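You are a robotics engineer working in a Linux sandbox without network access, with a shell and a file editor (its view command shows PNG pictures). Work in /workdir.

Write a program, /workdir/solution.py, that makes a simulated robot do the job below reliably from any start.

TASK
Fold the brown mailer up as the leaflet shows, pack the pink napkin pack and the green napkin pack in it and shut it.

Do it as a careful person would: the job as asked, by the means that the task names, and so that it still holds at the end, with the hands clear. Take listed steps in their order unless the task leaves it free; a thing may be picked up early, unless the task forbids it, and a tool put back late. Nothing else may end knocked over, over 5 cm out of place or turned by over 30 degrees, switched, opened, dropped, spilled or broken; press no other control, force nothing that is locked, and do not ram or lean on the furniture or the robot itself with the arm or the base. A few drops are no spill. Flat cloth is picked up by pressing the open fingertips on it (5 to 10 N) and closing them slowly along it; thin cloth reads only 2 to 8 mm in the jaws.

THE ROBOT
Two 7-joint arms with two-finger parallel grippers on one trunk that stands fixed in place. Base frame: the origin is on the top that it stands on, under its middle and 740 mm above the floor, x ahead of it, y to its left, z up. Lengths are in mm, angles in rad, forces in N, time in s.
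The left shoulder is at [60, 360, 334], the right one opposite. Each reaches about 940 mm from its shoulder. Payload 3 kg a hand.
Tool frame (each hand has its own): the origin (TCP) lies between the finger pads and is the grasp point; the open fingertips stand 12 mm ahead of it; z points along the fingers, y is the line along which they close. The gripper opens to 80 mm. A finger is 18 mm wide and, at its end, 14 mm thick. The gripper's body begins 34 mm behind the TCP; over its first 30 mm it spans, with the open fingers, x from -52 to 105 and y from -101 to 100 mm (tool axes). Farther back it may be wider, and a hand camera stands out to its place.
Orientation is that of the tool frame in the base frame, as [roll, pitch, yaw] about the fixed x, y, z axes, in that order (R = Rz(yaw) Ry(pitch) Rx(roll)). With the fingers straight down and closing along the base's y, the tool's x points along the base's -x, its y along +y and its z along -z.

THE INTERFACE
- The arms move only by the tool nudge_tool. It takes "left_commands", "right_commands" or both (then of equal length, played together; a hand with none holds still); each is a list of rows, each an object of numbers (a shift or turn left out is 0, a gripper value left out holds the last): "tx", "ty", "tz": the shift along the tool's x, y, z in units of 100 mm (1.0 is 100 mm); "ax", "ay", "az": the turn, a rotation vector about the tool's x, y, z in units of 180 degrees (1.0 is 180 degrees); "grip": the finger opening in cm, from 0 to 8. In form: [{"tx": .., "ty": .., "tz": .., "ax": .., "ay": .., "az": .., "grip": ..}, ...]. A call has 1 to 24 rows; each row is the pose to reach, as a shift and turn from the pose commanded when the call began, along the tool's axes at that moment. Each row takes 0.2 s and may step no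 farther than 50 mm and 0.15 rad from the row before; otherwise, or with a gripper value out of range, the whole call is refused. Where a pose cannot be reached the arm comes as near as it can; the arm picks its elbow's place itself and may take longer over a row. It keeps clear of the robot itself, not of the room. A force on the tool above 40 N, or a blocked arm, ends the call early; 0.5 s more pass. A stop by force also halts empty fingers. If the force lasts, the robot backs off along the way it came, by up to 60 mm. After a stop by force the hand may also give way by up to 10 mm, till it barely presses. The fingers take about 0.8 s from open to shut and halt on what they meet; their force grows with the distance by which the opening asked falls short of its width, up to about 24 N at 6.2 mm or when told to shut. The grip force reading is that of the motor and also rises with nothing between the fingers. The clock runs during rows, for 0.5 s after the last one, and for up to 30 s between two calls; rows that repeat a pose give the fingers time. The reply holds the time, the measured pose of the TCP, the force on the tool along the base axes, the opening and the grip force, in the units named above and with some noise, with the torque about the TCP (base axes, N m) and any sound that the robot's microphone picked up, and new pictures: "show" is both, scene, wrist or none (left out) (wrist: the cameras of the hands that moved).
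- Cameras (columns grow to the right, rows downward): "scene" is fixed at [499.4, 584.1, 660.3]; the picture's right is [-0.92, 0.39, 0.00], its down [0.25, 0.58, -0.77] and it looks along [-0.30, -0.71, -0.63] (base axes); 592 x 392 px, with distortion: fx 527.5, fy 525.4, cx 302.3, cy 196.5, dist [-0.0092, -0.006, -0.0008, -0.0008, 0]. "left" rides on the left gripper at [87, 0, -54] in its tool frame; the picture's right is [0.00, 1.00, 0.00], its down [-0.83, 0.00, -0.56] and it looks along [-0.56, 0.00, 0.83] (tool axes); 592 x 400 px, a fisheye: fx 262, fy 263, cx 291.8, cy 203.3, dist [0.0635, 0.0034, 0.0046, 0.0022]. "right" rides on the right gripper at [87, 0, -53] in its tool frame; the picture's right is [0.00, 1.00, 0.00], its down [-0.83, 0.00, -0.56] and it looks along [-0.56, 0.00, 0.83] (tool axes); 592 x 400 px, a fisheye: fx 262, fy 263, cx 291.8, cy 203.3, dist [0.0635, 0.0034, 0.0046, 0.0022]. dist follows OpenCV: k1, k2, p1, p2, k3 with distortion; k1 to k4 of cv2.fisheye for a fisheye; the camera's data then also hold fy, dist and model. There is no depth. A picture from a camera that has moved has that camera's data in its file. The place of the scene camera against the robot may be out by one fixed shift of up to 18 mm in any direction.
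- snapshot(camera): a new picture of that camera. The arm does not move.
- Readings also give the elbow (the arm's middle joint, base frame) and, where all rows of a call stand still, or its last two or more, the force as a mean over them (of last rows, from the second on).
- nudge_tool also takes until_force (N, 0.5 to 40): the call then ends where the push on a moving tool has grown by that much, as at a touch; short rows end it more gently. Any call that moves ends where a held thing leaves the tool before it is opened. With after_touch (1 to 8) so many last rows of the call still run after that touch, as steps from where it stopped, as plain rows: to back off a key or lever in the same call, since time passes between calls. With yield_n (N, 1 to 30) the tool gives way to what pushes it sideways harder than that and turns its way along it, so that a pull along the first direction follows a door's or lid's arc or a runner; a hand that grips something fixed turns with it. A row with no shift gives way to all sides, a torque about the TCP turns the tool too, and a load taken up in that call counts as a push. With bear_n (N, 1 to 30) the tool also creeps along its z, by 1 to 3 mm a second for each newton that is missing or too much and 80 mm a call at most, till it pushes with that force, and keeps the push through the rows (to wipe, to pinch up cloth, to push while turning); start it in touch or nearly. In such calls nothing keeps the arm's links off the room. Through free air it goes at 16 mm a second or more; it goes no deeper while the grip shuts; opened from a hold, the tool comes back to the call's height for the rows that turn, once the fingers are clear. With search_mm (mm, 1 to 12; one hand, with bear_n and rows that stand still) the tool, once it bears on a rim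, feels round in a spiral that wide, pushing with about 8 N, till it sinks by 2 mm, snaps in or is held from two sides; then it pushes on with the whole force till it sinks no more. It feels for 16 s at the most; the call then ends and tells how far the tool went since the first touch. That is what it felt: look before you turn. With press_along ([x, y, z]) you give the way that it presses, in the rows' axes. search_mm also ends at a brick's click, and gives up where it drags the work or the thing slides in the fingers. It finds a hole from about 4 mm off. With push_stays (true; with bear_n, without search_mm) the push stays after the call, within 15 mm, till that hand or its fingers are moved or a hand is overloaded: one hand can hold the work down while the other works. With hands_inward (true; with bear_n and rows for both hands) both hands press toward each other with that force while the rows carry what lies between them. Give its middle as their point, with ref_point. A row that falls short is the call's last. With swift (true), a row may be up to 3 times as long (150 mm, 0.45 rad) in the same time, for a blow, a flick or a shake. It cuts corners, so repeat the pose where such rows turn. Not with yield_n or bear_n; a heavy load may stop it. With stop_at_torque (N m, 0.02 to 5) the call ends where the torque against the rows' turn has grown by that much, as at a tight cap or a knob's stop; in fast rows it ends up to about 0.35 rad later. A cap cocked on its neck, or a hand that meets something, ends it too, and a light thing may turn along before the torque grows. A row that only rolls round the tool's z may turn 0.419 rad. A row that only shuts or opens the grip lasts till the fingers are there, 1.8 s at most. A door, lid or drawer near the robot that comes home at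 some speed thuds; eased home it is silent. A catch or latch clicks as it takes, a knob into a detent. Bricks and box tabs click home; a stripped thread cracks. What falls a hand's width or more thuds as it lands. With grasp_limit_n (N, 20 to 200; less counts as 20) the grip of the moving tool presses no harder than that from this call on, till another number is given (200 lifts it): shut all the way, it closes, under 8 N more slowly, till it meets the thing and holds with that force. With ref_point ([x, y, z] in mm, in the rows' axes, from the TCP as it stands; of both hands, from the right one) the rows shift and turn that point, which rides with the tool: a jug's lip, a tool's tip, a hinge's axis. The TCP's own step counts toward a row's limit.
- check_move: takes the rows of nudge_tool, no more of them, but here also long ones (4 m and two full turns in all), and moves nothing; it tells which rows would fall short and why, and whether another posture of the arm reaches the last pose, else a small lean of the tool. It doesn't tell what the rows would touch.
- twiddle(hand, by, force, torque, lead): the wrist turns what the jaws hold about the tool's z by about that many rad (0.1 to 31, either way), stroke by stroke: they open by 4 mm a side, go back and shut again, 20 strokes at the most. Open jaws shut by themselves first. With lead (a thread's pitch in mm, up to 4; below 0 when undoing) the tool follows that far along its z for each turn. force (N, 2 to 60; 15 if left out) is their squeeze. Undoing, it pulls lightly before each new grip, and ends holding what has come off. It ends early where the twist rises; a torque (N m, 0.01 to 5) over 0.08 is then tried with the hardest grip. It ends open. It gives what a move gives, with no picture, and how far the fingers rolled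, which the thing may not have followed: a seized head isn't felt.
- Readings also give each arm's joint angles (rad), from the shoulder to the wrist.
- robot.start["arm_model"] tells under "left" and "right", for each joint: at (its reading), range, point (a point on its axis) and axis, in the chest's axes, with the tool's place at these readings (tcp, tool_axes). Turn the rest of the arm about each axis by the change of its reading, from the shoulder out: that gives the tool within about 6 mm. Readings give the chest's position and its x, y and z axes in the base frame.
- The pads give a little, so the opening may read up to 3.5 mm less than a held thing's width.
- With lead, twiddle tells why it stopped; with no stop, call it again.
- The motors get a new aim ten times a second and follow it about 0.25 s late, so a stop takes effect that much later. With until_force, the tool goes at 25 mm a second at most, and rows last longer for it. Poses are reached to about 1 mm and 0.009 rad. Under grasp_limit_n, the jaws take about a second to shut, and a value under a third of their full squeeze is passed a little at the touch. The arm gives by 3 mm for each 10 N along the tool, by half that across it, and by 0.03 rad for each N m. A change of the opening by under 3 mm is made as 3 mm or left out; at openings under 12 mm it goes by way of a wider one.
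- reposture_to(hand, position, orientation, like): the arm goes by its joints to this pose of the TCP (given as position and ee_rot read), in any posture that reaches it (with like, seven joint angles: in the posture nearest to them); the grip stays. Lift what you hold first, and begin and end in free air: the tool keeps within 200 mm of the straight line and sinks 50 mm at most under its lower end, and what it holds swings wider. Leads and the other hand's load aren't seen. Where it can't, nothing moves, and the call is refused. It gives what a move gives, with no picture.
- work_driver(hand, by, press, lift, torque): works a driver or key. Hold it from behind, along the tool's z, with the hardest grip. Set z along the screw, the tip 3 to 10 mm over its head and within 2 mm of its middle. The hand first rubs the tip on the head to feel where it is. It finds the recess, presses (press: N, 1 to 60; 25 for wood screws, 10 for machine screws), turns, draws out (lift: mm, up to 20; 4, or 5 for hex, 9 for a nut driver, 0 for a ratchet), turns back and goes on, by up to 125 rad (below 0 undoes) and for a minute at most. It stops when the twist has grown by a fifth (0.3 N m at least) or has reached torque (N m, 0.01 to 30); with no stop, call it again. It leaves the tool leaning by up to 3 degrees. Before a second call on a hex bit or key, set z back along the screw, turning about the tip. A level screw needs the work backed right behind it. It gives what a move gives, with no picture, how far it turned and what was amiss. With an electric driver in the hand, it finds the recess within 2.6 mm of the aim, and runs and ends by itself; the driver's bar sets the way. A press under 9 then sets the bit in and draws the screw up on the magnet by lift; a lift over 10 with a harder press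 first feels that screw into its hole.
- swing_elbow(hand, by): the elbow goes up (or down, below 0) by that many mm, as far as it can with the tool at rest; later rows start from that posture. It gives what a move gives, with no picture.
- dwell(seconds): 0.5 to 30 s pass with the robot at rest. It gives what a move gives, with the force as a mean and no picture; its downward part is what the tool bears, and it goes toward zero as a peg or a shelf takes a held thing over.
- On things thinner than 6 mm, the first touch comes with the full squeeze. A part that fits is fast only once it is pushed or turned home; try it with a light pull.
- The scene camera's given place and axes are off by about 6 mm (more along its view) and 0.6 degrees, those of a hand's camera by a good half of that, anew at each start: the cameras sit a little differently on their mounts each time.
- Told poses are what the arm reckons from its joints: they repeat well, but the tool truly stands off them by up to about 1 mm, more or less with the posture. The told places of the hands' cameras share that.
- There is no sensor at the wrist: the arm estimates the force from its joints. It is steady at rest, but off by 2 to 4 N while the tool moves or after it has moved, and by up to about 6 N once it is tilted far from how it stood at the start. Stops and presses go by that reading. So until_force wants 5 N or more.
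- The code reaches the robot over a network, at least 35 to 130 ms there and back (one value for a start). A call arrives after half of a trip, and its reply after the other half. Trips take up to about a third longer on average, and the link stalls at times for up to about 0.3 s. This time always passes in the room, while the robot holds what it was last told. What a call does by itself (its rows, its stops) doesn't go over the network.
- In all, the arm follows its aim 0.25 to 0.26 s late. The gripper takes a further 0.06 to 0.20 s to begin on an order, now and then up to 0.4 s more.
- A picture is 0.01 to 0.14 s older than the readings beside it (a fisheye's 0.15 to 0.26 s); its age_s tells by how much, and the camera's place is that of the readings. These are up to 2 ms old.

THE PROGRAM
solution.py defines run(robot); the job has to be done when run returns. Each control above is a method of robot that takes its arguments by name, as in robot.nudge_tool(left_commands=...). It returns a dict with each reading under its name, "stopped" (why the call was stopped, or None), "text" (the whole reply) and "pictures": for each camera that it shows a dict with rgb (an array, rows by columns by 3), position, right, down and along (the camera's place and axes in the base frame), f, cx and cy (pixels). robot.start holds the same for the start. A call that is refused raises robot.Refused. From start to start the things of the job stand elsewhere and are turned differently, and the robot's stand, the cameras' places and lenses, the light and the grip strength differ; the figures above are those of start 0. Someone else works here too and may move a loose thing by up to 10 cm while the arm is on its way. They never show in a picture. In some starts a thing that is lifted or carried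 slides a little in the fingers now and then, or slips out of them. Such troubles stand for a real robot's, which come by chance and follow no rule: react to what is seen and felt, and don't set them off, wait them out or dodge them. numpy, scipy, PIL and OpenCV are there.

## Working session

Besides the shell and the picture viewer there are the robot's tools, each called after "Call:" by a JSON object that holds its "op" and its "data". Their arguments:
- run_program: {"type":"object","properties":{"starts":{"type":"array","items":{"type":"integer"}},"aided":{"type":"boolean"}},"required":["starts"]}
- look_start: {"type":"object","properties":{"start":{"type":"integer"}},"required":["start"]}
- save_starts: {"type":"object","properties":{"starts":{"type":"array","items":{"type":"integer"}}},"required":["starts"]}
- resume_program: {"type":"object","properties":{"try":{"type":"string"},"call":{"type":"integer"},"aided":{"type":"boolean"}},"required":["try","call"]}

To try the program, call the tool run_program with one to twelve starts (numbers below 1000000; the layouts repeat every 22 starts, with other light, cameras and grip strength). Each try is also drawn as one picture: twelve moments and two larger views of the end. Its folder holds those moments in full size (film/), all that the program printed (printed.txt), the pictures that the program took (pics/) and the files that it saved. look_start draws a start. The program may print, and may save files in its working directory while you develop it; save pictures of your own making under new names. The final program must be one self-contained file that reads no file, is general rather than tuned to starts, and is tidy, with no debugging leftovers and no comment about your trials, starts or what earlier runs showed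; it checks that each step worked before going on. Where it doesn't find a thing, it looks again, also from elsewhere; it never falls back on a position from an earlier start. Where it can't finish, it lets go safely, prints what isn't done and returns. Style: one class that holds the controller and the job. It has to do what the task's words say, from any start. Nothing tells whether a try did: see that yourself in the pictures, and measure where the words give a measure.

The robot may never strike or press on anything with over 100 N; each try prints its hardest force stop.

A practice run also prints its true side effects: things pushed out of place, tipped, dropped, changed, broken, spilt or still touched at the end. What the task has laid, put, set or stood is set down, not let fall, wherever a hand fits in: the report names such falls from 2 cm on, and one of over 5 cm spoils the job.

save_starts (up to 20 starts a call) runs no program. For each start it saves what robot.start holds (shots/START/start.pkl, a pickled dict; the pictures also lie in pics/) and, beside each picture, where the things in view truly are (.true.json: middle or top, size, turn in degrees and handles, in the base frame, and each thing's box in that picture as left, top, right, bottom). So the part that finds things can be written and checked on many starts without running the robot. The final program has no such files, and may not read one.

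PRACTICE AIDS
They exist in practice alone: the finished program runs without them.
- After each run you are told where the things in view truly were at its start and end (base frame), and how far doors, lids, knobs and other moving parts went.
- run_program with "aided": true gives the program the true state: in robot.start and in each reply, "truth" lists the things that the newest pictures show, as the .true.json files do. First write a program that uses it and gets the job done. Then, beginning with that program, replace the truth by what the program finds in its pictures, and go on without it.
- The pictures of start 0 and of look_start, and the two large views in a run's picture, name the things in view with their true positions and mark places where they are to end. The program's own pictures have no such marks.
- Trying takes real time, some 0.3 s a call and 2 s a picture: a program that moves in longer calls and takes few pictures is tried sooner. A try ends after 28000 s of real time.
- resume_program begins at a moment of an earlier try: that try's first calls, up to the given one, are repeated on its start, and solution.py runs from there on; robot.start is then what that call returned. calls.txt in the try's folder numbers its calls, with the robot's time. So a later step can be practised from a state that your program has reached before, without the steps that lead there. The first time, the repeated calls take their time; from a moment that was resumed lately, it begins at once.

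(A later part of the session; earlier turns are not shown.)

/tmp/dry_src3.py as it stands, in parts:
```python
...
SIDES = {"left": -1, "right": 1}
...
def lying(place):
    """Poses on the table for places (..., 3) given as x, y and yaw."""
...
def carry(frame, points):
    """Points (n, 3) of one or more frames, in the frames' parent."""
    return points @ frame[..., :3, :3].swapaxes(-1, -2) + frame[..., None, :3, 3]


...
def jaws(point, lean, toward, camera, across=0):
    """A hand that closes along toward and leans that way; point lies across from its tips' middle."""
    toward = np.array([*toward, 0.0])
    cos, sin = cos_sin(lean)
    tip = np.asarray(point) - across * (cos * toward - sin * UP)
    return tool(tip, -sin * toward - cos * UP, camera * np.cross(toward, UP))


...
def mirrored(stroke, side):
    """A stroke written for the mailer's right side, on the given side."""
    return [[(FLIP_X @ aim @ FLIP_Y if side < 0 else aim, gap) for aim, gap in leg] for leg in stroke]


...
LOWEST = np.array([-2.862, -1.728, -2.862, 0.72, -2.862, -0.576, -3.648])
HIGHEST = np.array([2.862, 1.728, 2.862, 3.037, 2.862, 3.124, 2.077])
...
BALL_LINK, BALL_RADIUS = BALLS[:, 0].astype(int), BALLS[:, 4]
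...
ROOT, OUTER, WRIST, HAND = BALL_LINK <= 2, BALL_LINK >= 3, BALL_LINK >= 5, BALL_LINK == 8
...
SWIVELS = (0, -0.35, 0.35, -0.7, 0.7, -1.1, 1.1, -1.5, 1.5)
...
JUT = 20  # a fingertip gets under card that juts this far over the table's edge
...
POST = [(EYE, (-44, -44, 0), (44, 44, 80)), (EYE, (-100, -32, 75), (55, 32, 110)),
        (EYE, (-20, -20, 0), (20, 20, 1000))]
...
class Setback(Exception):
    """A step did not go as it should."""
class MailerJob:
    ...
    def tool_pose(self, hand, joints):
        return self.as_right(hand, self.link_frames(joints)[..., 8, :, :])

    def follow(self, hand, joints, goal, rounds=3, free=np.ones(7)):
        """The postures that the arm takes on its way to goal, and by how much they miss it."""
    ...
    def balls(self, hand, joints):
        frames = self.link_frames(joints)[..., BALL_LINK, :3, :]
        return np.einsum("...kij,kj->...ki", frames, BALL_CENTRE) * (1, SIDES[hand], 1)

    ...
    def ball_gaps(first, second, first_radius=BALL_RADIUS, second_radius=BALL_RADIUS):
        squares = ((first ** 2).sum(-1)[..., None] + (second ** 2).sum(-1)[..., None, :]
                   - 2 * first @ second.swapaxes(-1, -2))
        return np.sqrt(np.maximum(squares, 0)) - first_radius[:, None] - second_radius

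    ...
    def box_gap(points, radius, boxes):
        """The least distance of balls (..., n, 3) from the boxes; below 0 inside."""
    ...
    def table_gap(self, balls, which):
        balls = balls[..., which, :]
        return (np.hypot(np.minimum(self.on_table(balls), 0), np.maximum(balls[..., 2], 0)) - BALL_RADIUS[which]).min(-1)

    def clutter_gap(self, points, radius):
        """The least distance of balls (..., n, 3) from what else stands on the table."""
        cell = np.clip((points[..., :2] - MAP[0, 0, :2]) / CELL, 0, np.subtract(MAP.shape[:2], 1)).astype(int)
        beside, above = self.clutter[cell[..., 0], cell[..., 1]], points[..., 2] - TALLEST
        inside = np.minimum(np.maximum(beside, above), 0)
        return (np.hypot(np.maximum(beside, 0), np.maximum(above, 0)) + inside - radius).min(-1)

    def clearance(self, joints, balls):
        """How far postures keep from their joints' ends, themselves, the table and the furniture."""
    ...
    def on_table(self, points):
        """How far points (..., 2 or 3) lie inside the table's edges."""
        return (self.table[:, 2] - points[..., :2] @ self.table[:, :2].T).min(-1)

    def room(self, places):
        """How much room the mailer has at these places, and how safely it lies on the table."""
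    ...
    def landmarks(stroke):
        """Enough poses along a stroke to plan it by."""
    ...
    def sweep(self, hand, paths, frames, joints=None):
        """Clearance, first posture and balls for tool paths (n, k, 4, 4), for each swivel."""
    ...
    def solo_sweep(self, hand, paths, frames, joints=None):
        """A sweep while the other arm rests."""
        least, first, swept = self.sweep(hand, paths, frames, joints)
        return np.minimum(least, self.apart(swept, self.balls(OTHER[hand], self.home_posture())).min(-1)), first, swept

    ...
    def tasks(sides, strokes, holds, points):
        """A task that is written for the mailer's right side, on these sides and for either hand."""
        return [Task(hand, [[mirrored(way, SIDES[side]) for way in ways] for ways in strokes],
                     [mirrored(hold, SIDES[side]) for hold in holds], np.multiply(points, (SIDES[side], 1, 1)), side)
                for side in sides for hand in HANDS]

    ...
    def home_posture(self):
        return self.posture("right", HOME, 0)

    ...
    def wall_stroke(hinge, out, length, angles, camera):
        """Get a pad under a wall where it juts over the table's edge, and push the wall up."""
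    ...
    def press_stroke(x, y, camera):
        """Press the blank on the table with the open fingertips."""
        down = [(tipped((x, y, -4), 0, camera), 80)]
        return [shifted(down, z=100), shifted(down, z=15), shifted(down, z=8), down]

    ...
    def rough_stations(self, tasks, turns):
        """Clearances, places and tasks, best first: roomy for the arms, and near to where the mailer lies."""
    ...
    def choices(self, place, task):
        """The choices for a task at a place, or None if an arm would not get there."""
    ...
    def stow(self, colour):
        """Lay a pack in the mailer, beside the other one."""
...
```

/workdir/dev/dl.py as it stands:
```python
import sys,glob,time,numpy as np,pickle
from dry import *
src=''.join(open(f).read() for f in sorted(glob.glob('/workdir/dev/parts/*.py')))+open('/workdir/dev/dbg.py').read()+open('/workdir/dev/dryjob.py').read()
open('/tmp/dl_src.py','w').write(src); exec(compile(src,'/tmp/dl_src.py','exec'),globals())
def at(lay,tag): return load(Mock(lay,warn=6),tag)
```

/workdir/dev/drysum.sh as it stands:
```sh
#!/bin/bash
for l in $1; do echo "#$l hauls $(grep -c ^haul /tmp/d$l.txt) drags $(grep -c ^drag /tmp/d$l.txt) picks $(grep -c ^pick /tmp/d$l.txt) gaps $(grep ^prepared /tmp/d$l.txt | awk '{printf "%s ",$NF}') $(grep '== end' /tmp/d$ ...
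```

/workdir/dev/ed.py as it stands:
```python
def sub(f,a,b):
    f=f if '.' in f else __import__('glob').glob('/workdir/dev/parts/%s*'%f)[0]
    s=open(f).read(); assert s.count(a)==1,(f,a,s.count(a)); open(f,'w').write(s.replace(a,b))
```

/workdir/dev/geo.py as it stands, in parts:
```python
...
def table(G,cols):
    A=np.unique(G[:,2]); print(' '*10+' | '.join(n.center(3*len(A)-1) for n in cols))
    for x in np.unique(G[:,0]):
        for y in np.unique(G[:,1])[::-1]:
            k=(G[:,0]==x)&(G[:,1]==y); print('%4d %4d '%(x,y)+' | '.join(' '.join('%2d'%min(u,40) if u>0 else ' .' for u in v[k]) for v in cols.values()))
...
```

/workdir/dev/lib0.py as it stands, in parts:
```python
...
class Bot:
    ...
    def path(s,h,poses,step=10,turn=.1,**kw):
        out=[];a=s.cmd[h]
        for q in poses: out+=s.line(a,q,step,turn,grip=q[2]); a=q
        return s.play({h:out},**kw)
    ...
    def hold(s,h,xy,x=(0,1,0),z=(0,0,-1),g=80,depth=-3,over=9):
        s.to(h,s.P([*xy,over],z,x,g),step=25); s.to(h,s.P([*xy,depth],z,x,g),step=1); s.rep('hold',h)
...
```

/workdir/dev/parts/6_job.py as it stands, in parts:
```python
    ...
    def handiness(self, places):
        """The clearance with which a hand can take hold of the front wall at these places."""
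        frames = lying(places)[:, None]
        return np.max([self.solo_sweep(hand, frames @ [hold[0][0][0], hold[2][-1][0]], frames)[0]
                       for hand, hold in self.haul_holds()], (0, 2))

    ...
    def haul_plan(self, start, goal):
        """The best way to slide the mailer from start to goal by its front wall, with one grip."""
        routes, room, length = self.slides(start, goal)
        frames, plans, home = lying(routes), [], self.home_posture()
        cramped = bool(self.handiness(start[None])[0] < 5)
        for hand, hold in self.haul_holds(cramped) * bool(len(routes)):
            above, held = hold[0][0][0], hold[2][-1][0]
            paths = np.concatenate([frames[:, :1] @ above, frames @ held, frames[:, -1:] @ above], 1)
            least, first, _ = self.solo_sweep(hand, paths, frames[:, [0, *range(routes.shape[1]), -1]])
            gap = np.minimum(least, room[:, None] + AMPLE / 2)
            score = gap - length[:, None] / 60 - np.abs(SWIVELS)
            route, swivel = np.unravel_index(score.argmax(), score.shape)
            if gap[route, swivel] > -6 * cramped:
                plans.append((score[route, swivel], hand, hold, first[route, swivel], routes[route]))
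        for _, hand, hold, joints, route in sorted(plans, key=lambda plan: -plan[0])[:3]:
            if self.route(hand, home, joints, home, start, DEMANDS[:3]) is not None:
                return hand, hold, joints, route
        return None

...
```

```bash
cd /workdir; ls runs | sed 's/_start/ /' | awk '{a[$1]=a[$1]" "$2} END{for(k in a) print k, a[k]}' | sort | tail -32; grep -h -A12 "^drag" runs/063_start74/log.txt runs/063_start82/log.txt | cut -c1-150 | head -70
```

```text
032  18
033  18
034  18
035  18
036  18
037  18
038  18
039  18
040  0 13 14 15 17 19 20 27 3 8
041  0 1 12 13 14 17 3 8
042  0
043  0
044  0
045  0
046  0
047  0
048  44 45 48 49 51 55 59 61
049  49
050  49
051  49
052  49
053  49
054  59
055  59
056  44 47 48 49 51 52 59 61
057  19
058  1
059  1
060  1
061  46 50 53 54 56 57 58 60 62 65 67 77
062  53
063  66 68 69 70 71 73 74 75 78 79 82 83
drag [ 128.6 -141.8]
  67 glance [-4.6 -1.5 -0.1] 0.002 0.001 true [-0.4  0.2  0.5]
68 drag M+0+0+1  |r F0,-1,2 w60.0
69 down M+0+0+1  |r F-0,-2,8 w60.2 e2
71 drag M-17-45-1  |r F1,4,9 w60.0
72 rise M-18-45-1  |r F1,-0,3 w60.0
80 find[0.001] [207.8  85.9  67.1] err [ 0.1 -0.1 -0.1]  
drag [ 37.2 -45.9]
  89 glance [-1.1  2.1 -0. ] 0.002 0.002 true [ 0.2  0.1 -0.1]
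90 drag M+0-0-0  |r F-1,-1,3 w60.0
91 down M+0-0-0  |r F-3,1,8 w60.0 e2
92 drag M-10-25-2  |r F2,3,6 w60.0 e2
93 rise M-10-25-2  |r F-1,1,1 w60.0
97 find[0.0] [261.2  21.7  64.9] err [ 1.5 -0.1  0.1]  
prepared left side right [261.2  21.7  64.9] hold [0] cpu4 gap 32
  102 glance [0.2 1.7 0. ] 0.001 0.002 true [0.8 1.3 0.1]
103 take_hold M+2-0+0  |r F-1,-0,2 w80.0
104 close M+2-0+0  |r F-0,-2,3 w80.0
105 steadied M+2-0+0  |r F-6,-2,24 w80.0 e7
109 fold M+2-1+0  |l F-0,-1,-1 w54.0
--
drag [ 127.5 -145.8]
  69 glance [ 0.9  1.3 -0.1] 0.001 0.001 true [ 1.5  1.2 -0.7]
70 drag M+2-1-1  |r F0,-1,1 w59.8
71 down M+2-1-1  |r F-0,-1,6 w59.8 e2
73 drag M-9-31-2  |r F-1,4,3 w59.8 e2
74 rise M-9-31-2  |r F0,0,0 w59.8
82 find[0.001] [198.3 103.7  66. ] err [-0.7 -0.  -0. ]  
drag [ 46.7 -63.7]
  91 glance [ 0.1 -1.7 -0.1] 0.001 0.001 true [-0.3 -0.7 -0. ]
92 drag M-1-0-0  |r F-1,0,2 w59.8
93 down M-1-0-0  |r F-2,1,6 w60.2 e2
95 drag M-32-61-4  |r F1,1,8 w59.8 e2
96 rise M-32-61-4  |r F-4,-0,-0 w59.8
100 find[0.0] [285.   -9.5  62.8] err [-0.5 -0.2 -0.8]  
prepared left side right [285.   -9.5  62.8] hold [0] cpu5 gap 27
  105 glance [-1.4 -2.6 -0. ] 0.004 0.001 true [-0.  -0.5 -0.8]
106 take_hold M-0-0-1  |r F-1,-2,0 w79.9
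107 close M-0-0-1  |r F-2,-1,0 w79.9
108 steadied M-0-0-1  |r F-3,0,31 w79.9 e7
112 fold M-0-0-1  |l F1,-1,0 w54.1
```

```bash
cd /workdir/dev; grep -n -B2 -A25 "def push_ways" old/parts_push/*.py | cut -d- -f3- | cut -c1-170; cat /workdir/runs/057_start19/log.txt | cut -c1-160 | head -40; cat /workdir/runs/058_start1/printed.txt | cut -c1-160| head -40;
```

```text
    @staticmethod
old/parts_push/5_strokes.py:12:    def push_ways(edge, side, length):
        """Where a push square on an edge takes the flat blank, which turns about a point; and the ways to push."""
        point, toward, gap = np.multiply(edge[:2], (side, 1)), np.multiply(cos_sin(edge[2]), (side, 1)), edge[3]
        across = np.array([-toward[1], toward[0]])
        lever = (BALANCE - point) @ across
        pivot = BALANCE + across * GYRATION ** 2 / lever
        turn = np.degrees(length / np.linalg.norm(pivot - point)) * np.sign(lever)
        frames = [about((*pivot, 0), (0, 0, angle)) for angle in np.linspace(0, turn, 5)]
        ways = []
        for lean, camera in ((15, 1), (15, -1), (35, -1)):
            cos, sin = cos_sin(lean)
            touch = tipped((*(point - 9 * cos * toward), 1 + 9 * sin), lean * camera, camera * toward)
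            start = shifted([(touch, gap)], *(-15 * toward))
            push = [(frame @ touch, gap) for frame in frames]
            ways.append([shifted(start, z=90), shifted(start, z=10), start, push, shifted(push, z=90)])
        return np.append(frames[-1][:2, 3], turn), ways

    @staticmethod
    def wall_stroke(hinge, out, length, angles, camera):
        """Get a pad under a wall where it juts over the table's edge, and push the wall up."""
        def behind(angle):
            lean = np.interp(angle, (30, 90), (45, 26))
            cos, sin = cos_sin(angle)
            down_cos, down_sin = cos_sin(max(angle, 90 - lean))
            depth = np.interp(angle, (0, 60), (14, 12 + length / 20))
            corner = hinge + np.multiply(out, length * cos - depth * down_cos + 1.5 * sin)
   posture left off 0.21 False
  37 pack pink [ 238.4 -323.8  101.2] err [3.4 0.2 0.2] z 8.0 tilt 0
  37 pack green [207.8 324.3  46. ] err [0.8 0.3 1. ] z 8.0 tilt 0
37 survey [234.7  10.7  72.7] err [-0.9  0.5 -0.7]  
table [[-0.003, 1.0, 648.536], [-1.0, -0.003, 340.138], [0.003, -1.0, 647.99], [1.0, 0.003, 398.091]]
prepared right side left [234.7  10.7  72.7] hold [0] cpu0 gap 19
  45 glance [-1.4  1.2  0. ] 0.003 0.002 true [-0.7 -0.7 -0.7]
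46 take_hold M-1+1-1  |l F-0,1,-0 w80.0
47 close M-1+1-1  |l F-0,-1,0 w80.0
48 steadied M-1+1-1  |l F1,-1,30 w80.0 e7
   posture right off 0.36 False
   posture right off 0.36 True
53 pry M-1+1-1  |r F-1,0,0 w54.0
54 down M-1+1-1  |r F-1,2,9 w53.8 e2
dz -0.15419339420927614
55 level M-1+1-1  |r F-0,1,2 w54.0
56 into M+0+1-1  |r F-1,-1,0 w54.0
the right hand was stopped in row 9 (right hand): the force on the tool changed by as much as was asked; the commanded pose now lies on the row's line, as far a
offset [ 0.3 -7.8  0.3]
57 under M+0+1-1  |r F-1,2,3 w53.5
58 up M+0+1-1  |r F-1,0,1 w54.0
59  M+0+1-1 
60 up M+0+1-1  |r F0,-1,0 w54.0
61  M+0+1-1 
62 up M+0+1-1  |r F1,-0,-1 w54.0
63  M+0+1-1 
64 up M+0+1-1  |r F-0,-1,-2 w54.0
65  M+0+1-1 
66 up M+0+1-1  |r F-1,-2,0 w54.0
67  M+0+1-1 
68 up M+0+1-1  |r F-1,-2,1 w54.0
69  M+0+1-1 
70 up M+0+1-1  |r F-2,-2,-0 w54.0
71  M+0+1-1 
72 rest M+0+1-1  |r F-0,-1,2 w54.0
74 away M+0+1-1  |r F-1,-0,1 w54.0
79 leave_hold M+0+1-1  |l F-1,0,-0 w80.0
NOT DONE the left hand fell short of its aim
== end: call 79 t123 cpu5cat: /workdir/runs/057_start19/log.txt: No such file or directory
```

```bash
cd /workdir/dev; cat /workdir/runs/057_start19/printed.txt | cut -c1-160 | head -70; grep -n "BALANCE\|GYRATION" old/parts_push/1_head.py; cat t27.py t28.py | head -60; ./drysum.sh "3 8" 2>/dev/null
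```

```text
   posture right off 0.27 False
  36 pack pink [ 75.6 591.  104.5] err [-1.4 -0.   0.5] z 8.0 tilt 0
  36 pack green [101.4 -88.8 155.3] err [0.4 0.2 0.3] z 8.0 tilt 0
36 survey [ 14.1 195.2 -96. ] err [-0.8 -0.2 -0. ]  
table [[-0.004, 1.0, 845.913], [-1.0, -0.004, 95.284], [0.004, -1.0, 447.731], [1.0, 0.004, 645.2]]
NOT DONE there is no place where the arms can do the next step
== end: call 36 t55 cpu8
191:BALANCE, GYRATION = np.array([0.0, 58.0]), 150  # the middle of the flat blank's friction, and its spread
from rs import *
np.set_printoptions(precision=2)
j=job('061_start53',58); j2=job('061_start53',68)
hand,stroke,joints,(spot,q)=j.park_plan('pink'); print(hand,joints,spot,q)
n=j2.route('left',j2.joints('left'),q,j2.joints('right'),j2.place,DEMANDS[:3]); print(n)
for p in np.linspace(n[0],n[1],6):
    b=j.balls('left',p); g=j.ball_gaps(b,j.balls('right',j2.joints('right'))); print(p,g.min(),np.unravel_index(g.argmin(),g.shape),j.clearance(p,b),b[-3])
from t24 import *
import sys
def show(run,ns,out='a'):
    ims=[]
    for s in pickle.load(open('/workdir/runs/%s/shots.pkl'%run,'rb')):
        if s['n'] in ns:
            j,shot=mk(run,s); T=s['state']['truth']; im=shot['rgb'].astype(np.uint8)[...,::-1].copy()
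            kind=np.array([(0,0,0),(160,110,60),(200,220,200),(255,255,255),(30,90,160),(180,120,255),(0,200,0)],np.uint8)[shot['kind']]
            if 'brown mailer' in T:
                m=T['brown mailer']; A={n:T[t]['now'] if t in T else j.angles[n] for n in PANELS for t in ['brown mailer '+n.replace('tuck','tuck flap').replace('wing','lid wing')]}
                mask=j.silhouette(shot,j.project(shot,j.mailer_rings([*m['centre'][:2],m['yaw']],A)))
                cv2.drawContours(kind,cv2.findContours(mask,cv2.RETR_LIST,cv2.CHAIN_APPROX_NONE)[0],-1,(0,0,255),1)
            ims.append(np.hstack([im,kind]))
    cv2.imwrite('../v/%s.png'%out,np.vstack(ims))
if __name__=='__main__':
    if len(sys.argv)==2: print([(s['n'],s['tags'][1]) for s in pickle.load(open('/workdir/runs/%s/shots.pkl'%sys.argv[1],'rb'))])
    else: show(sys.argv[1],list(map(int,sys.argv[2:])))
#3 hauls 7 drags 2 picks 1 gaps 13 19 20 20 24 23 23  
#8 hauls 7 drags 2 picks 1 gaps 12 19 20 20 24 21 23  
```

```bash
cd /workdir/dev; tail -n 12 /tmp/d3.txt /tmp/d8.txt | cut -c1-150; ps aux | grep dry.py | head
```

```text
==> /tmp/d3.txt <==
prepared right side left [229.8 -18.5 140.9] hold [2] cpu8 gap 24
haul left [230.  -18.1 140.6] [230.   -9.  118.1] [230.    0.   95.6]
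haul right [230.    0.   95.6] [230.   10.   65.6] [230.   20.   35.6]
prepared left side right [228.   19.7  35.6] hold [2] cpu8 gap 23
== rolling the side walls: call 302 t624 cpu58
haul right [229.2  20.9  35.5] [264.6  70.4  43. ] [200.  120.   50.5]
prepared left side right [199.7 119.   49.9] hold [0] cpu4 gap 23
haul right [198.  120.9  49.7] [233.5  73.  -15.5] [269.   25.  -80.8]
prepared right side right [268.6  23.7 -80.5] hold [0] cpu43 gap 13
haul left [266.9  23.5 -80.8] [ 226.   -58.2 -148.3] [ 185.  -140.  -215.8]
prepared right side left [ 185.4 -140.5  143.7] hold [2] cpu6 gap 22
haul left [ 185.4 -140.1  143.7] [226.2 -82.5 202. ] [267.  -25.  260.2]

==> /tmp/d8.txt <==
haul right [202.9 -40.6  83.3] [216.5 -10.3  60.8] [230.   20.   38.3]
prepared left side right [229.8  21.5  38.9] hold [2] cpu4 gap 24
haul right [230.   21.9  38.6] [230.   11.   61.1] [230.    0.   83.6]
haul left [230.    0.   83.6] [237.5   0.  113.6] [245.    0.  143.6]
prepared right side left [243.   -0.3 143.6] hold [2] cpu12 gap 21
== rolling the side walls: call 297 t621 cpu53
haul left [244.2   0.9 143.5] [264.6 -69.6 143.5] [ 185.  -140.   143.5]
prepared right side left [ 184.7 -141.   142.9] hold [2] cpu5 gap 23
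haul left [ 183.  -139.1  142.7] [223.5 -79.5 198.7] [264.  -20.  254.7]
prepared left side left [ 263.6  -21.3 -105. ] hold [2] cpu63 gap 10
haul right [ 261.9  -21.5 -105.3] [223.5  39.3 -30.3] [185.  100.   44.7]
prepared left side right [185.4  99.5  44.2] hold [1] cpu5 gap 24
agent    16347  0.0  0.0   3660  2416 ?        S    07:38   0:00 xargs -P 2 -I{} sh -c OMP_NUM_THREADS=1 OPENBLAS_NUM_THREADS=1 timeout 1500 python3 -u /workdir/dev/dry.py {}  > /tmp/d{}.txt 2>&1
agent    16350  0.0  0.1   5260  4224 ?        S    07:38   0:00 sh -c OMP_NUM_THREADS=1 OPENBLAS_NUM_THREADS=1 timeout 1500 python3 -u /workdir/dev/dry.py 3  > /tmp/d3.txt 2>&1
agent    16351  0.0  0.1   5260  4236 ?        S    07:38   0:00 sh -c OMP_NUM_THREADS=1 OPENBLAS_NUM_THREADS=1 timeout 1500 python3 -u /workdir/dev/dry.py 8  > /tmp/d8.txt 2>&1
agent    16353  0.0  0.0   7696  3288 ?        S    07:38   0:00 timeout 1500 python3 -u /workdir/dev/dry.py 8
agent    16354  0.0  0.0   7696  3188 ?        S    07:38   0:00 timeout 1500 python3 -u /workdir/dev/dry.py 3
agent    16665  0.0  0.0   4320  2664 ?        S    07:41   0:00 grep dry.py
```

```bash
cd /workdir/dev; cp -r parts old/parts_064a; sleep 200; ./drysum.sh "3 8 12 16" 2>/dev/null
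```

```text
#3 hauls 16 drags 2 picks 4 gaps 13 19 20 20 24 23 23 13 22 15 27 31 27 27 28   call 678 t1476 cpu251
      !! {'right_l5_2|tuck flap': 0.0}
      !! {'left_l5_2|tuck flap': -3.0}
#8 hauls 18 drags 2 picks 4 gaps 12 19 20 20 24 21 23 10 24 11 23 22 12 20 23   call 706 t1559 cpu271
      !! {'left_l6_0|tuck flap': -7.0}
      !! {'left_palm|post1': -13.0, 'left_palm|post0': 5.0}
      !! {'left_palm|post1': -13.0, 'left_l5_2|post2': 6.0}
      !! {'right_l6_0|tuck flap': 0.0}
#12 hauls 9 drags 2 picks 1 gaps 15 19 20 20 16 22 20 9 21 19  
      !! {'right_l6_0|tuck flap': -10.0}
#16 hauls 11 drags 2 picks 4 gaps 8 19 20 20 23 24 27 10 20 14 24 31  
```

```bash
cd /workdir/dev; grep -n -B6 -A3 "post" /tmp/d8.txt | cut -c1-170; grep -n "post" mock.py | cut -c1-250; grep -n "^pick\|^set" /tmp/d3.txt /tmp/d8.txt | cut -c1-170
```

```text
30-prepared right side right [264.3  14.4 -75.9] hold [0] cpu48 gap 11
31-== packing the pink pack: call 445 t979 cpu177
32-haul right [263.6  14.  -76.3] [246.8  37.  -53.8] [230.   60.  -31.3]
33-haul left [230.   60.  -31.3] [222.5  70.  -53.8] [215.   80.  -76.3]
34-      !! {'left_l6_0|tuck flap': -7.0}
35-      !! {'left_l6_0|tuck flap': -7.0}
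36:      !! {'left_palm|post1': -13.0, 'left_palm|post0': 5.0}
37:      !! {'left_palm|post1': -13.0, 'left_l5_2|post2': 6.0}
38-prepared left side None [213.3  80.2 -76.4] hold [] cpu8 gap 23
39-pick left pink [220. 660. 180.] [-1.1 -0.1  0.   2.9  0.   0.3 -1.1] lean 0
40-== packing the green pack: call 493 t1075 cpu186
--
48-prepared left side None [ 216.1   18.8 -151.6] hold [] cpu23 gap 22
49-pick left green [120. 700. 150.] [-1.5 -0.   0.   2.9  0.   0.3 -2. ] lean 0
50-== folding the lid's wings: call 560 t1223 cpu212
51-prepared right side left [ 215.5   17.9 -151.8] hold [1] cpu1 gap 12
52-haul right [ 215.1   18.  -152.3] [250.1 189.  -39.8] [185.    0.   72.7]
53-haul right [ 185.     0.  -287.3] [ 200.     0.  -332.3] [ 215.     0.  -377.3]
54:      !! {'right_l4_0|post2': 5.0}
55-      !! {'right_l5_2|tuck flap': -1.0}
56-      !! {'right_l5_2|tuck flap': -1.0}
57-      !! {'right q4': 3.02}
71:        W+='<geom name="post%d" type="mesh" mesh="%s" contype="0" conaffinity="0"/>'%(i,mesh(P))
108:                s.pairs+=[(a,b) for b in gid('post')]
215:    def reposture_to(s,hand,position,orientation,like=None):
218:        if e>1: raise Refused('no posture')
249:                if '_l' in n or n.startswith('post'):
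/tmp/d3.txt:3:pick left pink [  28. -138.  -63.] [ 0.4  0.9  1.2  2.1 -0.7  1.2  1. ] lean 25
/tmp/d3.txt:4:set down [160. 680. 330.]
/tmp/d3.txt:34:pick left pink [160. 680. 330.] [-1.2 -0.1  0.   2.9  0.   0.3  1.4] lean 0
/tmp/d3.txt:36:pick left green [198. 529.  50.] [-0.9 -0.1  0.   2.9 -0.   0.8 -0. ] lean 25
/tmp/d3.txt:37:set down [220. 660. 270.]
/tmp/d3.txt:39:pick left green [220. 660. 270.] [-1.1 -0.  -0.   2.9  0.   0.3 -2.7] lean 0
/tmp/d8.txt:3:pick left pink [199. -88.  57.] [ 0.4  0.2  0.7  2.5 -0.4  0.4 -0.6] lean 0
/tmp/d8.txt:4:set down [220. 660. 180.]
/tmp/d8.txt:39:pick left pink [220. 660. 180.] [-1.1 -0.1  0.   2.9  0.   0.3 -1.1] lean 0
/tmp/d8.txt:41:pick left green [ 59. 566. -71.] [-1.7 -0.2  0.   3.   0.1  0.8  0.1] lean 25
/tmp/d8.txt:42:set down [120. 700. 150.]
/tmp/d8.txt:49:pick left green [120. 700. 150.] [-1.5 -0.   0.   2.9  0.   0.3 -2. ] lean 0
```

```bash
cd /workdir/dev; ls /tmp/dry8_*; sed -n 205,262p mock.py | cut -c1-240
```

```text
/tmp/dry8_ctt.pkl
/tmp/dry8_fte.pkl
/tmp/dry8_ftlw.pkl
/tmp/dry8_ftt.pkl
/tmp/dry8_ltgpa.pkl
/tmp/dry8_ltppa.pkl
/tmp/dry8_ptgp.pkl
/tmp/dry8_ptpp.pkl
/tmp/dry8_rtbw.pkl
/tmp/dry8_rtfw.pkl
/tmp/dry8_rtsw.pkl
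/tmp/dry8_stl.pkl
                for h in C: b=s.d.body(h+'_hand'); s.cmd[h]=(b.xpos*1000,b.xmat.reshape(3,3).copy()); s.aim(h,*s.cmd[h])
                break
            s.cmd.update(B)
        s.idle(.5)
        if bear_n: b=s.d.body(h+'_hand'); s.bore[h]=(b.xpos*1000,b.xmat.reshape(3,3).copy())
        return s.reply(stop,show)
    def idle(s,T):
        for k in range(int(T/.01)): mujoco.mj_step(s.m,s.d,5); s.plastic()
    def dwell(s,seconds): s.idle(min(seconds,8)); return s.reply(None)
    def snapshot(s,camera): return s.reply(None)
    def reposture_to(s,hand,position,orientation,like=None):
        h=hand; p=np.array(position,float); R=Rot.from_euler('xyz',orientation).as_matrix(); q0=s.q[h]; q1,e,r=ik(h,q0 if like is None else like,p,R,200)
        s.bore.pop(h,0)
        if e>1: raise Refused('no posture')
        n=int(np.abs(q1-q0).max()/.12)+1
        for k in range(1,n+1):
            s.q[h]=q0+(q1-q0)*k/n; F=fk(h,s.q[h])[8]; B={h:(F[:3,3],F[:3,:3])}; s.links(h); s.advance(s.cmd,B); s.clear(); s.cmd.update(B)
        s.idle(.5); return s.reply(None)
    def reply(s,stop,show=None):
        d=s.d; r=dict(stopped=stop,text='',time_s=round(d.time,1),pictures={}); s.ncall+=1
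        for h in s.q:
            b=d.body(h+'_hand'); r[h+'_position']=list(b.xpos*1000); r[h+'_ee_rot']=list(Rot.from_matrix(b.xmat.reshape(3,3)).as_euler('xyz'))
            r[h+'_contact_force']=list(np.round(s.force(h),1)); r[h+'_gripper_width']=round(d.joint(h+'_f1').qpos[0]*2000,1); r[h+'_joint angles']=[round(float(x),3) for x in s.q[h]]
            r[h+'_grip_force']=round(-d.actuator(h+'_f1').force[0],1); r[h+'_elbow']=list(fk(h,s.q[h])[4][:3,3])
        T=[]
        for n,k in (('base','brown mailer'),('pink','pink napkin pack'),('green','green napkin pack')):
            R=d.body(n).xmat.reshape(3,3); T.append(dict(name=k,centre=list(np.round(d.body(n).xpos*1000,1)),yaw=round(np.degrees(np.arctan2(R[1,0],R[0,0])),1),tilt=round(np.degrees(np.arccos(min(1,R[2,2]))))))
        r['truth']=T+[dict(name='brown mailer '+n,now=round(np.degrees(d.qpos[a]),1)) for n,a in zip(s.names,s.adr)]
        if s.log: print('      !!',{k:float(v) for k,v in s.log.items()}); s.log={}
        if show: s.frames.append(s.render())
        return r
    def touched(s):
        t={k:float(v) for k,v in s.touch.items() if v>0}; s.touch={}; return t
    def render(s,views=((200,35),(-90,89.9)),size=440,span=620,arms=True):
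        m,d=s.m,s.d; c=d.body('base').xpos*1000+[0,0,60]; R=d.body('base').xmat.reshape(3,3); yaw=np.arctan2(R[1,0],R[0,0]); out=[]
        for az,el in views:
            a,e=np.radians(az)+yaw,np.radians(el); w=np.array([np.cos(a)*np.cos(e),np.sin(a)*np.cos(e),np.sin(e)]); u=np.array([-np.sin(a),np.cos(a),0]); v=np.cross(u,w); B=np.array([u,v,w])
            im=np.full((size,size,3),235,np.uint8); zb=np.full((size,size),-1e9); wire=[]; Y,X=np.mgrid[:size,:size]
                n=m.geom(g).name
                if g not in s.faces:
                    V=box(*[(-x,x) for x in m.geom_size[g]]) if m.geom_type[g]==6 else m.mesh_vert[m.mesh_vertadr[m.geom_dataid[g]]:][:m.mesh_vertnum[m.geom_dataid[g]]].astype(float)
                    H=ConvexHull(V); s.faces[g]=(V*1000,H.simplices,H.equations[:,:3])
                V,S,N=s.faces[g]; G=d.geom_xmat[g].reshape(3,3); P=(V@G.T+d.geom_xpos[g]*1000-c)@B.T*size/span+[size/2,size/2,0]; N=N@G.T@B.T
                if '_l' in n or n.startswith('post'):
                    if arms: wire.append((cv2.convexHull(P[:,:2].astype(np.int32)),(200,0,0) if 'left_' in n else (0,0,200) if 'right_' in n else (0,0,0)))
                    continue
                col=np.array((190,150,120) if n=='table' else (255,200,200) if 'left_' in n else (200,200,255) if 'right_' in n else (180,120,255) if n=='pink' else (80,200,80) if n=='green' else (60,120,200) if 'ear' in n or 'wing' in n el
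                for t,nn in zip(S,N):
                    if nn[2]<1e-3: continue
                    T=P[t]; x0,y0=np.clip(T[:,:2].min(0).astype(int),0,size); x1,y1=np.clip(T[:,:2].max(0).astype(int)+2,0,size)
                    if x1<=x0 or y1<=y0: continue
                    k=np.zeros((y1-y0,x1-x0),np.uint8); cv2.fillConvexPoly(k,np.round((T[:,:2]-[x0,y0])*16).astype(np.int32),1,shift=4)
                    z=np.clip(T[0,2]-(nn[0]*(X[y0:y1,x0:x1]-T[0,0])+nn[1]*(Y[y0:y1,x0:x1]-T[0,1]))/nn[2],T[:,2].min(),T[:,2].max()); k=(k>0)&(z>zb[y0:y1,x0:x1])
                    zb[y0:y1,x0:x1][k]=z[k]; im[y0:y1,x0:x1][k]=col*(.55+.45*abs(nn@[.4,-.5,.77]))
            for hh,col in wire: cv2.polylines(im,[hh],True,col,1)
            cv2.putText(im,'%d t%.0f'%(s.ncall,d.time),(4,14),0,.5,(0,0,0),1); out.append(im)
        return np.hstack(out)
```

```bash
cd /workdir/dev; cat > t39.py <<'E'
from dl import *
np.random.seed(0)
j=at(8,'ptpp')
rt=j.route
def route(hand,start,goal,other,place,demands):
    n=rt(hand,start,goal,other,place,demands)
    if sys._getframe(1).f_code.co_name=='travel' and n is not None:
        print('travel',hand,sys._getframe(2).f_code.co_name)
        for a,b in zip(n,n[1:]):
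            q=np.linspace(a,b,20); B=j.balls(hand,q)
            print('   ',b.round(2).tolist(),j.tool_pose(hand,b)[:3,3],'clear %.0f post %.0f'%(j.clearance(q,B).min(),j.box_gap(B[:,OUTER],BALL_RADIUS[OUTER],POST).min()))
    return n
j.route=route
def pick(*a): raise Setback('x')
j.pick=pick
try: j.stow('pink')
except Setback: pass
E
OMP_NUM_THREADS=1 python3 t39.py | cut -c1-170; sed -n 66,72p mock.py | cut -c1-400
```

```text
haul right [263.6  14.  -76.3] [246.8  37.  -53.8] [230.   60.  -31.3]
haul left [230.   60.  -31.3] [222.5  70.  -53.8] [215.   80.  -76.3]
travel left rest
    [-1.3, -0.44, 0.0, 2.5, 0.0, 1.09, -1.3] [170. 750. 342.] clear 69 post 73
travel right take_hold
    [1.21, -0.64, -0.0, 2.8, 0.0, 0.98, -0.6] [177.4 -50.3 284. ] clear 35 post 39
    [1.21, -0.13, 0.0, 2.94, 0.0, 0.33, -0.6] [177.4 -50.3 114. ] clear 24 post 28
travel right rest
    [-1.3, -0.44, 0.0, 2.5, 0.0, 1.09, -1.3] [ 170. -750.  342.] clear 33 post 37
travel left take_hold
    [1.1, -0.17, -0.05, 2.4, -0.01, 0.92, 0.51] [294.5 -46.4 284. ] clear 80 post 84
    [1.21, 0.11, 0.0, 2.62, 0.0, 0.42, 0.66] [214.5 -46.4 114. ] clear 18 post 22
      !! {'left_l6_0|tuck flap': -7.0}
      !! {'left_l6_0|tuck flap': -7.0}
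      !! {'left_palm|post1': -13.0, 'left_palm|post0': 5.0}
      !! {'left_palm|post1': -13.0, 'left_l5_2|post2': 6.0}
travel left alone
    [1.36, -1.23, 0.0, 2.9, -0.06, 1.43, 0.91] [114.6 151.  359.2] clear 1 post 5
prepared left side None [216.8  80.4 -75.9] hold [] cpu7 gap 23
        for i,(k,b) in enumerate([(6700,280),(6700,280),(3300,200),(33,2),(33,2),(33,2)]):
            A+='<position site="%s" refsite="%s_aim" gear="%s" kp="%g" kv="%g"/>'%(h,h,fm(np.eye(6)[i]),k,b)
        for i in kin.LINK:
            W+='<body name="%s_l%d" mocap="true">'%(h,i)+''.join('<geom name="%s_l%d_%d" type="mesh" mesh="%s" contype="0" conaffinity="0"/>'%(h,i,j,mesh(P*([1,-1,1] if h=='left' else 1))) for j,P in enumerate(kin.LINK[i]))+'</body>'
    for i,P in enumerate([cyl([0,0,0],[0,0,1],46,3,75),box((-100,55),(-30,30),(80,105)),cyl([0,0,0],[0,0,1],20,75,900)]):
        W+='<geom name="post%d" type="mesh" mesh="%s" contype="0" conaffinity="0"/>'%(i,mesh(P))
    W+='<body name="table" mocap="true"><geom name="table" type="box" size=".38 .7 .015" friction="%g" contype="4" conaffinity="3"/></body>'%par['mu_t']
```

```bash
cd /workdir/dev; cat >> t39.py <<'E'
E
sed -i 's/^j.route=route/j.route=route\nmv=j.move\ndef move(hand,leg,*a,**k):\n    mv(hand,leg,*a,**k); q=j.joints(hand); B=j.balls(hand,q); print("  move",sys._getframe(1).f_code.co_name,j.aim[hand][:3,3],j.aim[hand][:3,0],q.round(2).tolist(),"%.0f"%j.clearance(q,B))\nj.move=move/' t39.py; OMP_NUM_THREADS=1 python3 t39.py | cut -c1-170 | tail -18; grep -n "palm" mock.py | cut -c1-400
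```

```text
    [-1.3, -0.44, 0.0, 2.5, 0.0, 1.09, -1.3] [ 170. -750.  342.] clear 33 post 37
travel left take_hold
    [1.1, -0.17, -0.05, 2.4, -0.01, 0.92, 0.51] [294.5 -46.4 284. ] clear 80 post 84
    [1.21, 0.11, 0.0, 2.62, 0.0, 0.42, 0.66] [214.5 -46.4 114. ] clear 18 post 22
  move take_hold [224.4 -30.2  39. ] [-0.9  0.5  0. ] [1.18, 0.33, -0.01, 2.62, 0.01, 0.2, 0.62] 26
      !! {'left_l6_0|tuck flap': -7.0}
  move take_hold [235.3 -12.2  39. ] [-0.9  0.5  0. ] [1.14, 0.31, -0.01, 2.66, 0.01, 0.18, 0.57] 35
      !! {'left_l6_0|tuck flap': -7.0}
  move grip [235.3 -12.2  39. ] [-0.9  0.5  0. ] [1.14, 0.31, -0.01, 2.66, 0.01, 0.18, 0.57] 35
      !! {'left_l6_0|tuck flap': -17.0}
  move haul [167.7  25.2  39. ] [-0.2  1.   0. ] [1.1, 0.23, 0.09, 2.83, -0.26, 0.08, 0.12] 6
      !! {'left_palm|post1': -13.0, 'left_palm|post0': 5.0}
  move leave_hold [147.3  20.2  39. ] [-0.2  1.   0. ] [1.17, 0.23, 0.09, 2.83, -0.25, 0.08, 0.17] -14
      !! {'left_palm|post1': -13.0, 'left_l5_2|post2': 6.0}
  move leave_hold [128.8  15.7 114. ] [-0.2  1.   0. ] [1.06, -0.08, 0.33, 2.88, 0.08, 0.34, -0.01] 1
travel left alone
    [1.36, -1.23, 0.0, 2.9, -0.06, 1.43, 0.91] [114.6 151.  359.2] clear 1 post 5
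prepared left side None [216.8  80.4 -75.9] hold [] cpu7 gap 23
59:        for i,P in enumerate(kin.HAND): W+='<geom name="%s_%s" type="mesh" mesh="%s" contype="2" conaffinity="4" friction=".5"/>'%(h,['palm','block','cam','stalk'][i],mesh(P))
```

```bash
cd /workdir/dev; python3 - <<'E'
from ed import sub
sub('6','frames @ [hold[0][0][0], hold[2][-1][0]], frames)[0]','frames @ [leg[-1][0] for leg in hold[:3]], frames)[0]')
sub('6','''            above, held = hold[0][0][0], hold[2][-1][0]
            paths = np.concatenate([frames[:, :1] @ above, frames @ held, frames[:, -1:] @ above], 1)
            least, first, _ = self.solo_sweep(hand, paths, frames[:, [0, *range(routes.shape[1]), -1]])
''','''            above, beside, held = (leg[-1][0] for leg in hold[:3])
            least, first, _ = self.solo_sweep(hand, frames @ [above, beside, *[held] * routes.shape[1], beside, above], frames)
''')
sub('6','''        frames, plans, home = lying(routes), [], self.home_posture()
''','''        frames, plans, home = lying(routes[:, [0, 0, *range(routes.shape[1]), -1, -1]]), [], self.home_posture()
''')
sub('5','''    def wall_stroke(hinge, out, length, angles, camera):
        """Get a pad under a wall where it juts over the table's edge, and push the wall up."""
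''','''    def wall_stroke(hinge, out, length, angles, camera, skew=0):
        """Get a pad under a wall where it juts over the table's edge, and push the wall up.

        The hand leans away from the wall's hinge, or by skew to the side of that.
        """
''')
sub('5','''            corner = hinge + np.multiply(out, length * cos - depth * down_cos + 1.5 * sin)
            return jaws((*corner, 1.5 + length * sin - depth * down_sin - 1.5 * cos), lean, out, camera, 27), 54

''','''            corner = hinge + np.multiply(out, length * cos - depth * down_cos + 1.5 * sin + abs(skew) / 8)
            return jaws((*corner, 1.5 + length * sin - depth * down_sin - 1.5 * cos), lean, toward, camera, 27), 54

        toward = lying((0, 0, skew))[:2, :2] @ out
''')
E
cat > t40.py <<'E'
from dl import *
import itertools
class Stop(Exception): pass
lay=int(sys.argv[1])
j=at(lay,'rtfw'); print('##',lay,j.table.tolist(),j.packs,j.place); packs=j.packs; j.packs={}
def show(tasks,turns,n=5):
    t=time.process_time()
    for gap,place,task in itertools.islice(j.rough_stations(tasks,turns),n): print('   %.0f'%gap,place,task.hand,task.side,'way',j.choices(place,task) is not None,flush=True)
    print('   cpu %.0f'%(time.process_time()-t))
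for cam in (-1,1):
  for skew in (0,-20,20,-35,35):
    print('camera',cam,'skew',skew)
    strokes = [[j.wall_stroke((68, -59), (0, -1), 58.5, (-13, 143), cam, skew)]]
    holds = [j.press_stroke(-95, 20, (0, camera)) for camera in (1, -1)]
    show(j.tasks(SIDES, strokes, holds, [(68, -117, -JUT), (-95, 20, 30)]),[0],3)
E
ls /tmp/dry19* /tmp/dry20*; OMP_NUM_THREADS=1 python3 t40.py 19 | cut -c1-170;  OMP_NUM_THREADS=1 python3 t40.py 20 | cut -c1-170
```

```text
/tmp/dry19_ltgpa.pkl
/tmp/dry19_ltppa.pkl
/tmp/dry19_rtfw.pkl
/tmp/dry20_ltgpa.pkl
/tmp/dry20_ltppa.pkl
/tmp/dry20_rtfw.pkl
## 19 [[1.0, 0.0, 646.0], [-1.0, 0.0, 92.0], [0.0, 1.0, 843.0], [0.0, -1.0, 443.0]] {'pink': array([ 77., 591., 104.]), 'green': array([101., -89., 155.])} [ 14. 196. -96
camera -1 skew 0
   cpu 1
camera -1 skew -20
   cpu 1
camera -1 skew 20
   cpu 1
camera -1 skew -35
   cpu 1
camera -1 skew 35
   cpu 1
camera 1 skew 0
   cpu 1
camera 1 skew -20
   cpu 1
camera 1 skew 20
   cpu 1
camera 1 skew -35
   cpu 1
camera 1 skew 35
   cpu 1
## 20 [[1.0, 0.0, 640.0], [-1.0, 0.0, 98.0], [0.0, 1.0, 440.0], [0.0, -1.0, 846.0]] {'pink': array([  8., 134., -28.]), 'green': array([ 181., -534.,   34.])} [  57. -189
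camera -1 skew 0
   cpu 1
camera -1 skew -20
   cpu 1
camera -1 skew 20
   9 [440. 420. -93.] left left way True
   5 [470. 400. -93.] left left way True
   cpu 2
camera -1 skew -35
   cpu 1
camera -1 skew 35
   cpu 1
camera 1 skew 0
   10 [470. 400. -93.] left left way True
   cpu 2
camera 1 skew -20
   cpu 1
camera 1 skew 20
   14 [470. 400. -93.] left left way True
   14 [440. 420. -93.] left left way True
   cpu 2
camera 1 skew -35
   cpu 1
camera 1 skew 35
   14 [440. 420. -93.] left left way True
   14 [470. 400. -93.] left left way True
   cpu 2
```

```bash
cd /workdir/dev; cat > t41.py <<'E'
from dl import *
lay=int(sys.argv[1])
j=at(lay,'rtfw'); j.packs={}
def terms(hand,place,way):
    fr=lying(place)[None]; path=fr[:,None]@j.landmarks(way); least,first,sw=j.sweep(hand,path,fr[:,None]); k=least[0].argmax()
    B=sw[0,k]; q=first[0,k]; qs=[]
    for T in path[0]: q,miss=j.follow(hand,q,T); qs.append([*q,miss])
    qs=np.array(qs); Q=qs[:,:7]; lim=400*np.minimum(Q-LOWEST,HIGHEST-Q).min(0)
    return 'least %.0f swivel %s lim %.0f(q%d) miss %.0f own %.0f table %.0f clutter %.0f post %.0f'%(least[0,k],SWIVELS[k],lim.min(),lim.argmin()+1,qs[:,7].max(),j.ball_gaps(B[:,WRIST],B[:,ROOT],BALL_RADIUS[WRIST],BALL_RADIUS[ROOT]).min(),j.table_gap(B,OUTER&~HAND).min(),j.clutter_gap(B[:,OUTER],BALL_RADIUS[OUTER]).min(),j.box_gap(B[:,OUTER],BALL_RADIUS[OUTER],POST).min())
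if __name__=='__main__':
  for x in (380,420,460,500):
    place=np.array([x,-415,-96.]); print(place,'room',j.room(place[None]),j.on_table(carry(lying(place),np.array([(68,-117,0),(-95,20,0),(0,59,0)]))))
    for cam in (-1,1):
        for skew in (0,20,35): print('  work',cam,skew,terms('right',place,mirrored(j.wall_stroke((68,-59),(0,-1),58.5,(-13,143),cam,skew),1)))
    for hx,hy in ((-95,20),(-60,30)):
      for cam in (1,-1): print('  hold',hx,cam,terms('left',place,j.press_stroke(hx,hy,(0,cam))))
E
OMP_NUM_THREADS=1 python3 t41.py 19 | cut -c1-170
```

```text
[ 380. -415.  -96.] room [12.2] [-27.4 120.4  21.8]
  work -1 0 least -136 swivel 1.1 lim -136(q4) miss 11 own -41 table 49 clutter 241 post 79
  work -1 20 least -86 swivel -1.1 lim -86(q7) miss 34 own -29 table 56 clutter 257 post 215
  work -1 35 least -74 swivel 1.1 lim -74(q4) miss 6 own -22 table 65 clutter 298 post 188
  work 1 0 least -136 swivel 1.1 lim -136(q4) miss 11 own -41 table 16 clutter 241 post 79
  work 1 20 least -79 swivel -1.1 lim -79(q4) miss 34 own -29 table 43 clutter 257 post 215
  work 1 35 least -73 swivel 0.7 lim -73(q4) miss 3 own -12 table 66 clutter 278 post 72
  hold -95 1 least 54 swivel 0 lim 132(q4) miss 0 own 241 table 88 clutter 54 post 69
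  hold -95 -1 least 54 swivel 0 lim 132(q4) miss 0 own 241 table 88 clutter 54 post 69
  hold -60 1 least -75 swivel 0 lim -75(q4) miss 6 own 234 table 89 clutter 37 post 68
  hold -60 -1 least -75 swivel 0 lim -75(q4) miss 6 own 234 table 89 clutter 37 post 68
[ 420. -415.  -96.] room [12.2] [-27.4 120.4  21.8]
  work -1 0 least -157 swivel 0.7 lim -157(q5) miss 26 own -9 table 48 clutter 288 post 174
  work -1 20 least -47 swivel -0.7 lim -47(q4) miss 0 own -11 table 56 clutter 253 post 271
  work -1 35 least -48 swivel 1.1 lim -48(q4) miss 5 own -7 table 66 clutter 291 post 198
  work 1 0 least -67 swivel 0.35 lim -67(q4) miss 0 own -17 table 14 clutter 243 post 162
  work 1 20 least -47 swivel -0.7 lim -47(q4) miss 0 own -11 table 43 clutter 253 post 271
  work 1 35 least -42 swivel -0.7 lim -42(q4) miss 1 own 20 table 66 clutter 264 post 271
  hold -95 1 least 37 swivel -0.35 lim 37(q4) miss 0 own 242 table 88 clutter 43 post 58
  hold -95 -1 least 37 swivel -0.35 lim 37(q4) miss 0 own 242 table 88 clutter 43 post 58
  hold -60 1 least -137 swivel -1.5 lim -137(q4) miss 52 own 228 table 85 clutter 55 post 37
  hold -60 -1 least -137 swivel -1.5 lim -137(q4) miss 52 own 228 table 85 clutter 55 post 37
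[ 460. -415.  -96.] room [12.2] [-27.4 120.4  21.8]
  work -1 0 least -171 swivel 0.7 lim -171(q5) miss 25 own 13 table 48 clutter 251 post 211
  work -1 20 least -24 swivel 0.7 lim -24(q4) miss 3 own 31 table 56 clutter 290 post 227
  work -1 35 least 13 swivel -1.5 lim 13(q4) miss 0 own 24 table 66 clutter 294 post 378
  work 1 0 least -49 swivel 1.5 lim -49(q4) miss 3 own -16 table 14 clutter 194 post 86
  work 1 20 least -9 swivel -0.7 lim -9(q4) miss 0 own 5 table 43 clutter 245 post 268
  work 1 35 least 13 swivel -1.5 lim 13(q4) miss 0 own 24 table 66 clutter 263 post 378
  hold -95 1 least -132 swivel -1.5 lim -132(q4) miss 32 own 229 table 87 clutter 41 post 53
  hold -95 -1 least -132 swivel 1.5 lim -132(q4) miss 32 own 225 table 87 clutter -72 post 149
  hold -60 1 least -139 swivel -1.5 lim -139(q4) miss 65 own 228 table 85 clutter 35 post 49
  hold -60 -1 least -139 swivel 1.5 lim -139(q4) miss 65 own 225 table 85 clutter -54 post 139
[ 500. -415.  -96.] room [12.2] [-27.4 116.2  21.8]
  work -1 0 least -254 swivel 1.5 lim -254(q7) miss 0 own -1 table 48 clutter 191 post 142
  work -1 20 least 21 swivel 0.7 lim 21(q4) miss 1 own 64 table 56 clutter 271 post 255
  work -1 35 least 46 swivel -1.5 lim 46(q4) miss 0 own 49 table 66 clutter 289 post 348
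  work 1 0 least -13 swivel 1.5 lim -13(q5) miss 0 own -1 table 14 clutter 191 post 142
  work 1 20 least 27 swivel -0.7 lim 29(q4) miss 0 own 27 table 43 clutter 241 post 264
  work 1 35 least 46 swivel -1.5 lim 46(q4) miss 0 own 49 table 66 clutter 261 post 348
  hold -95 1 least -123 swivel 1.5 lim -123(q4) miss 66 own 226 table 82 clutter -69 post 156
  hold -95 -1 least -123 swivel 1.5 lim -123(q4) miss 66 own 226 table 82 clutter -69 post 156
  hold -60 1 least -123 swivel -1.1 lim -123(q4) miss 110 own 229 table 86 clutter 7 post 49
  hold -60 -1 least -123 swivel -1.1 lim -123(q4) miss 110 own 229 table 86 clutter 7 post 49
```

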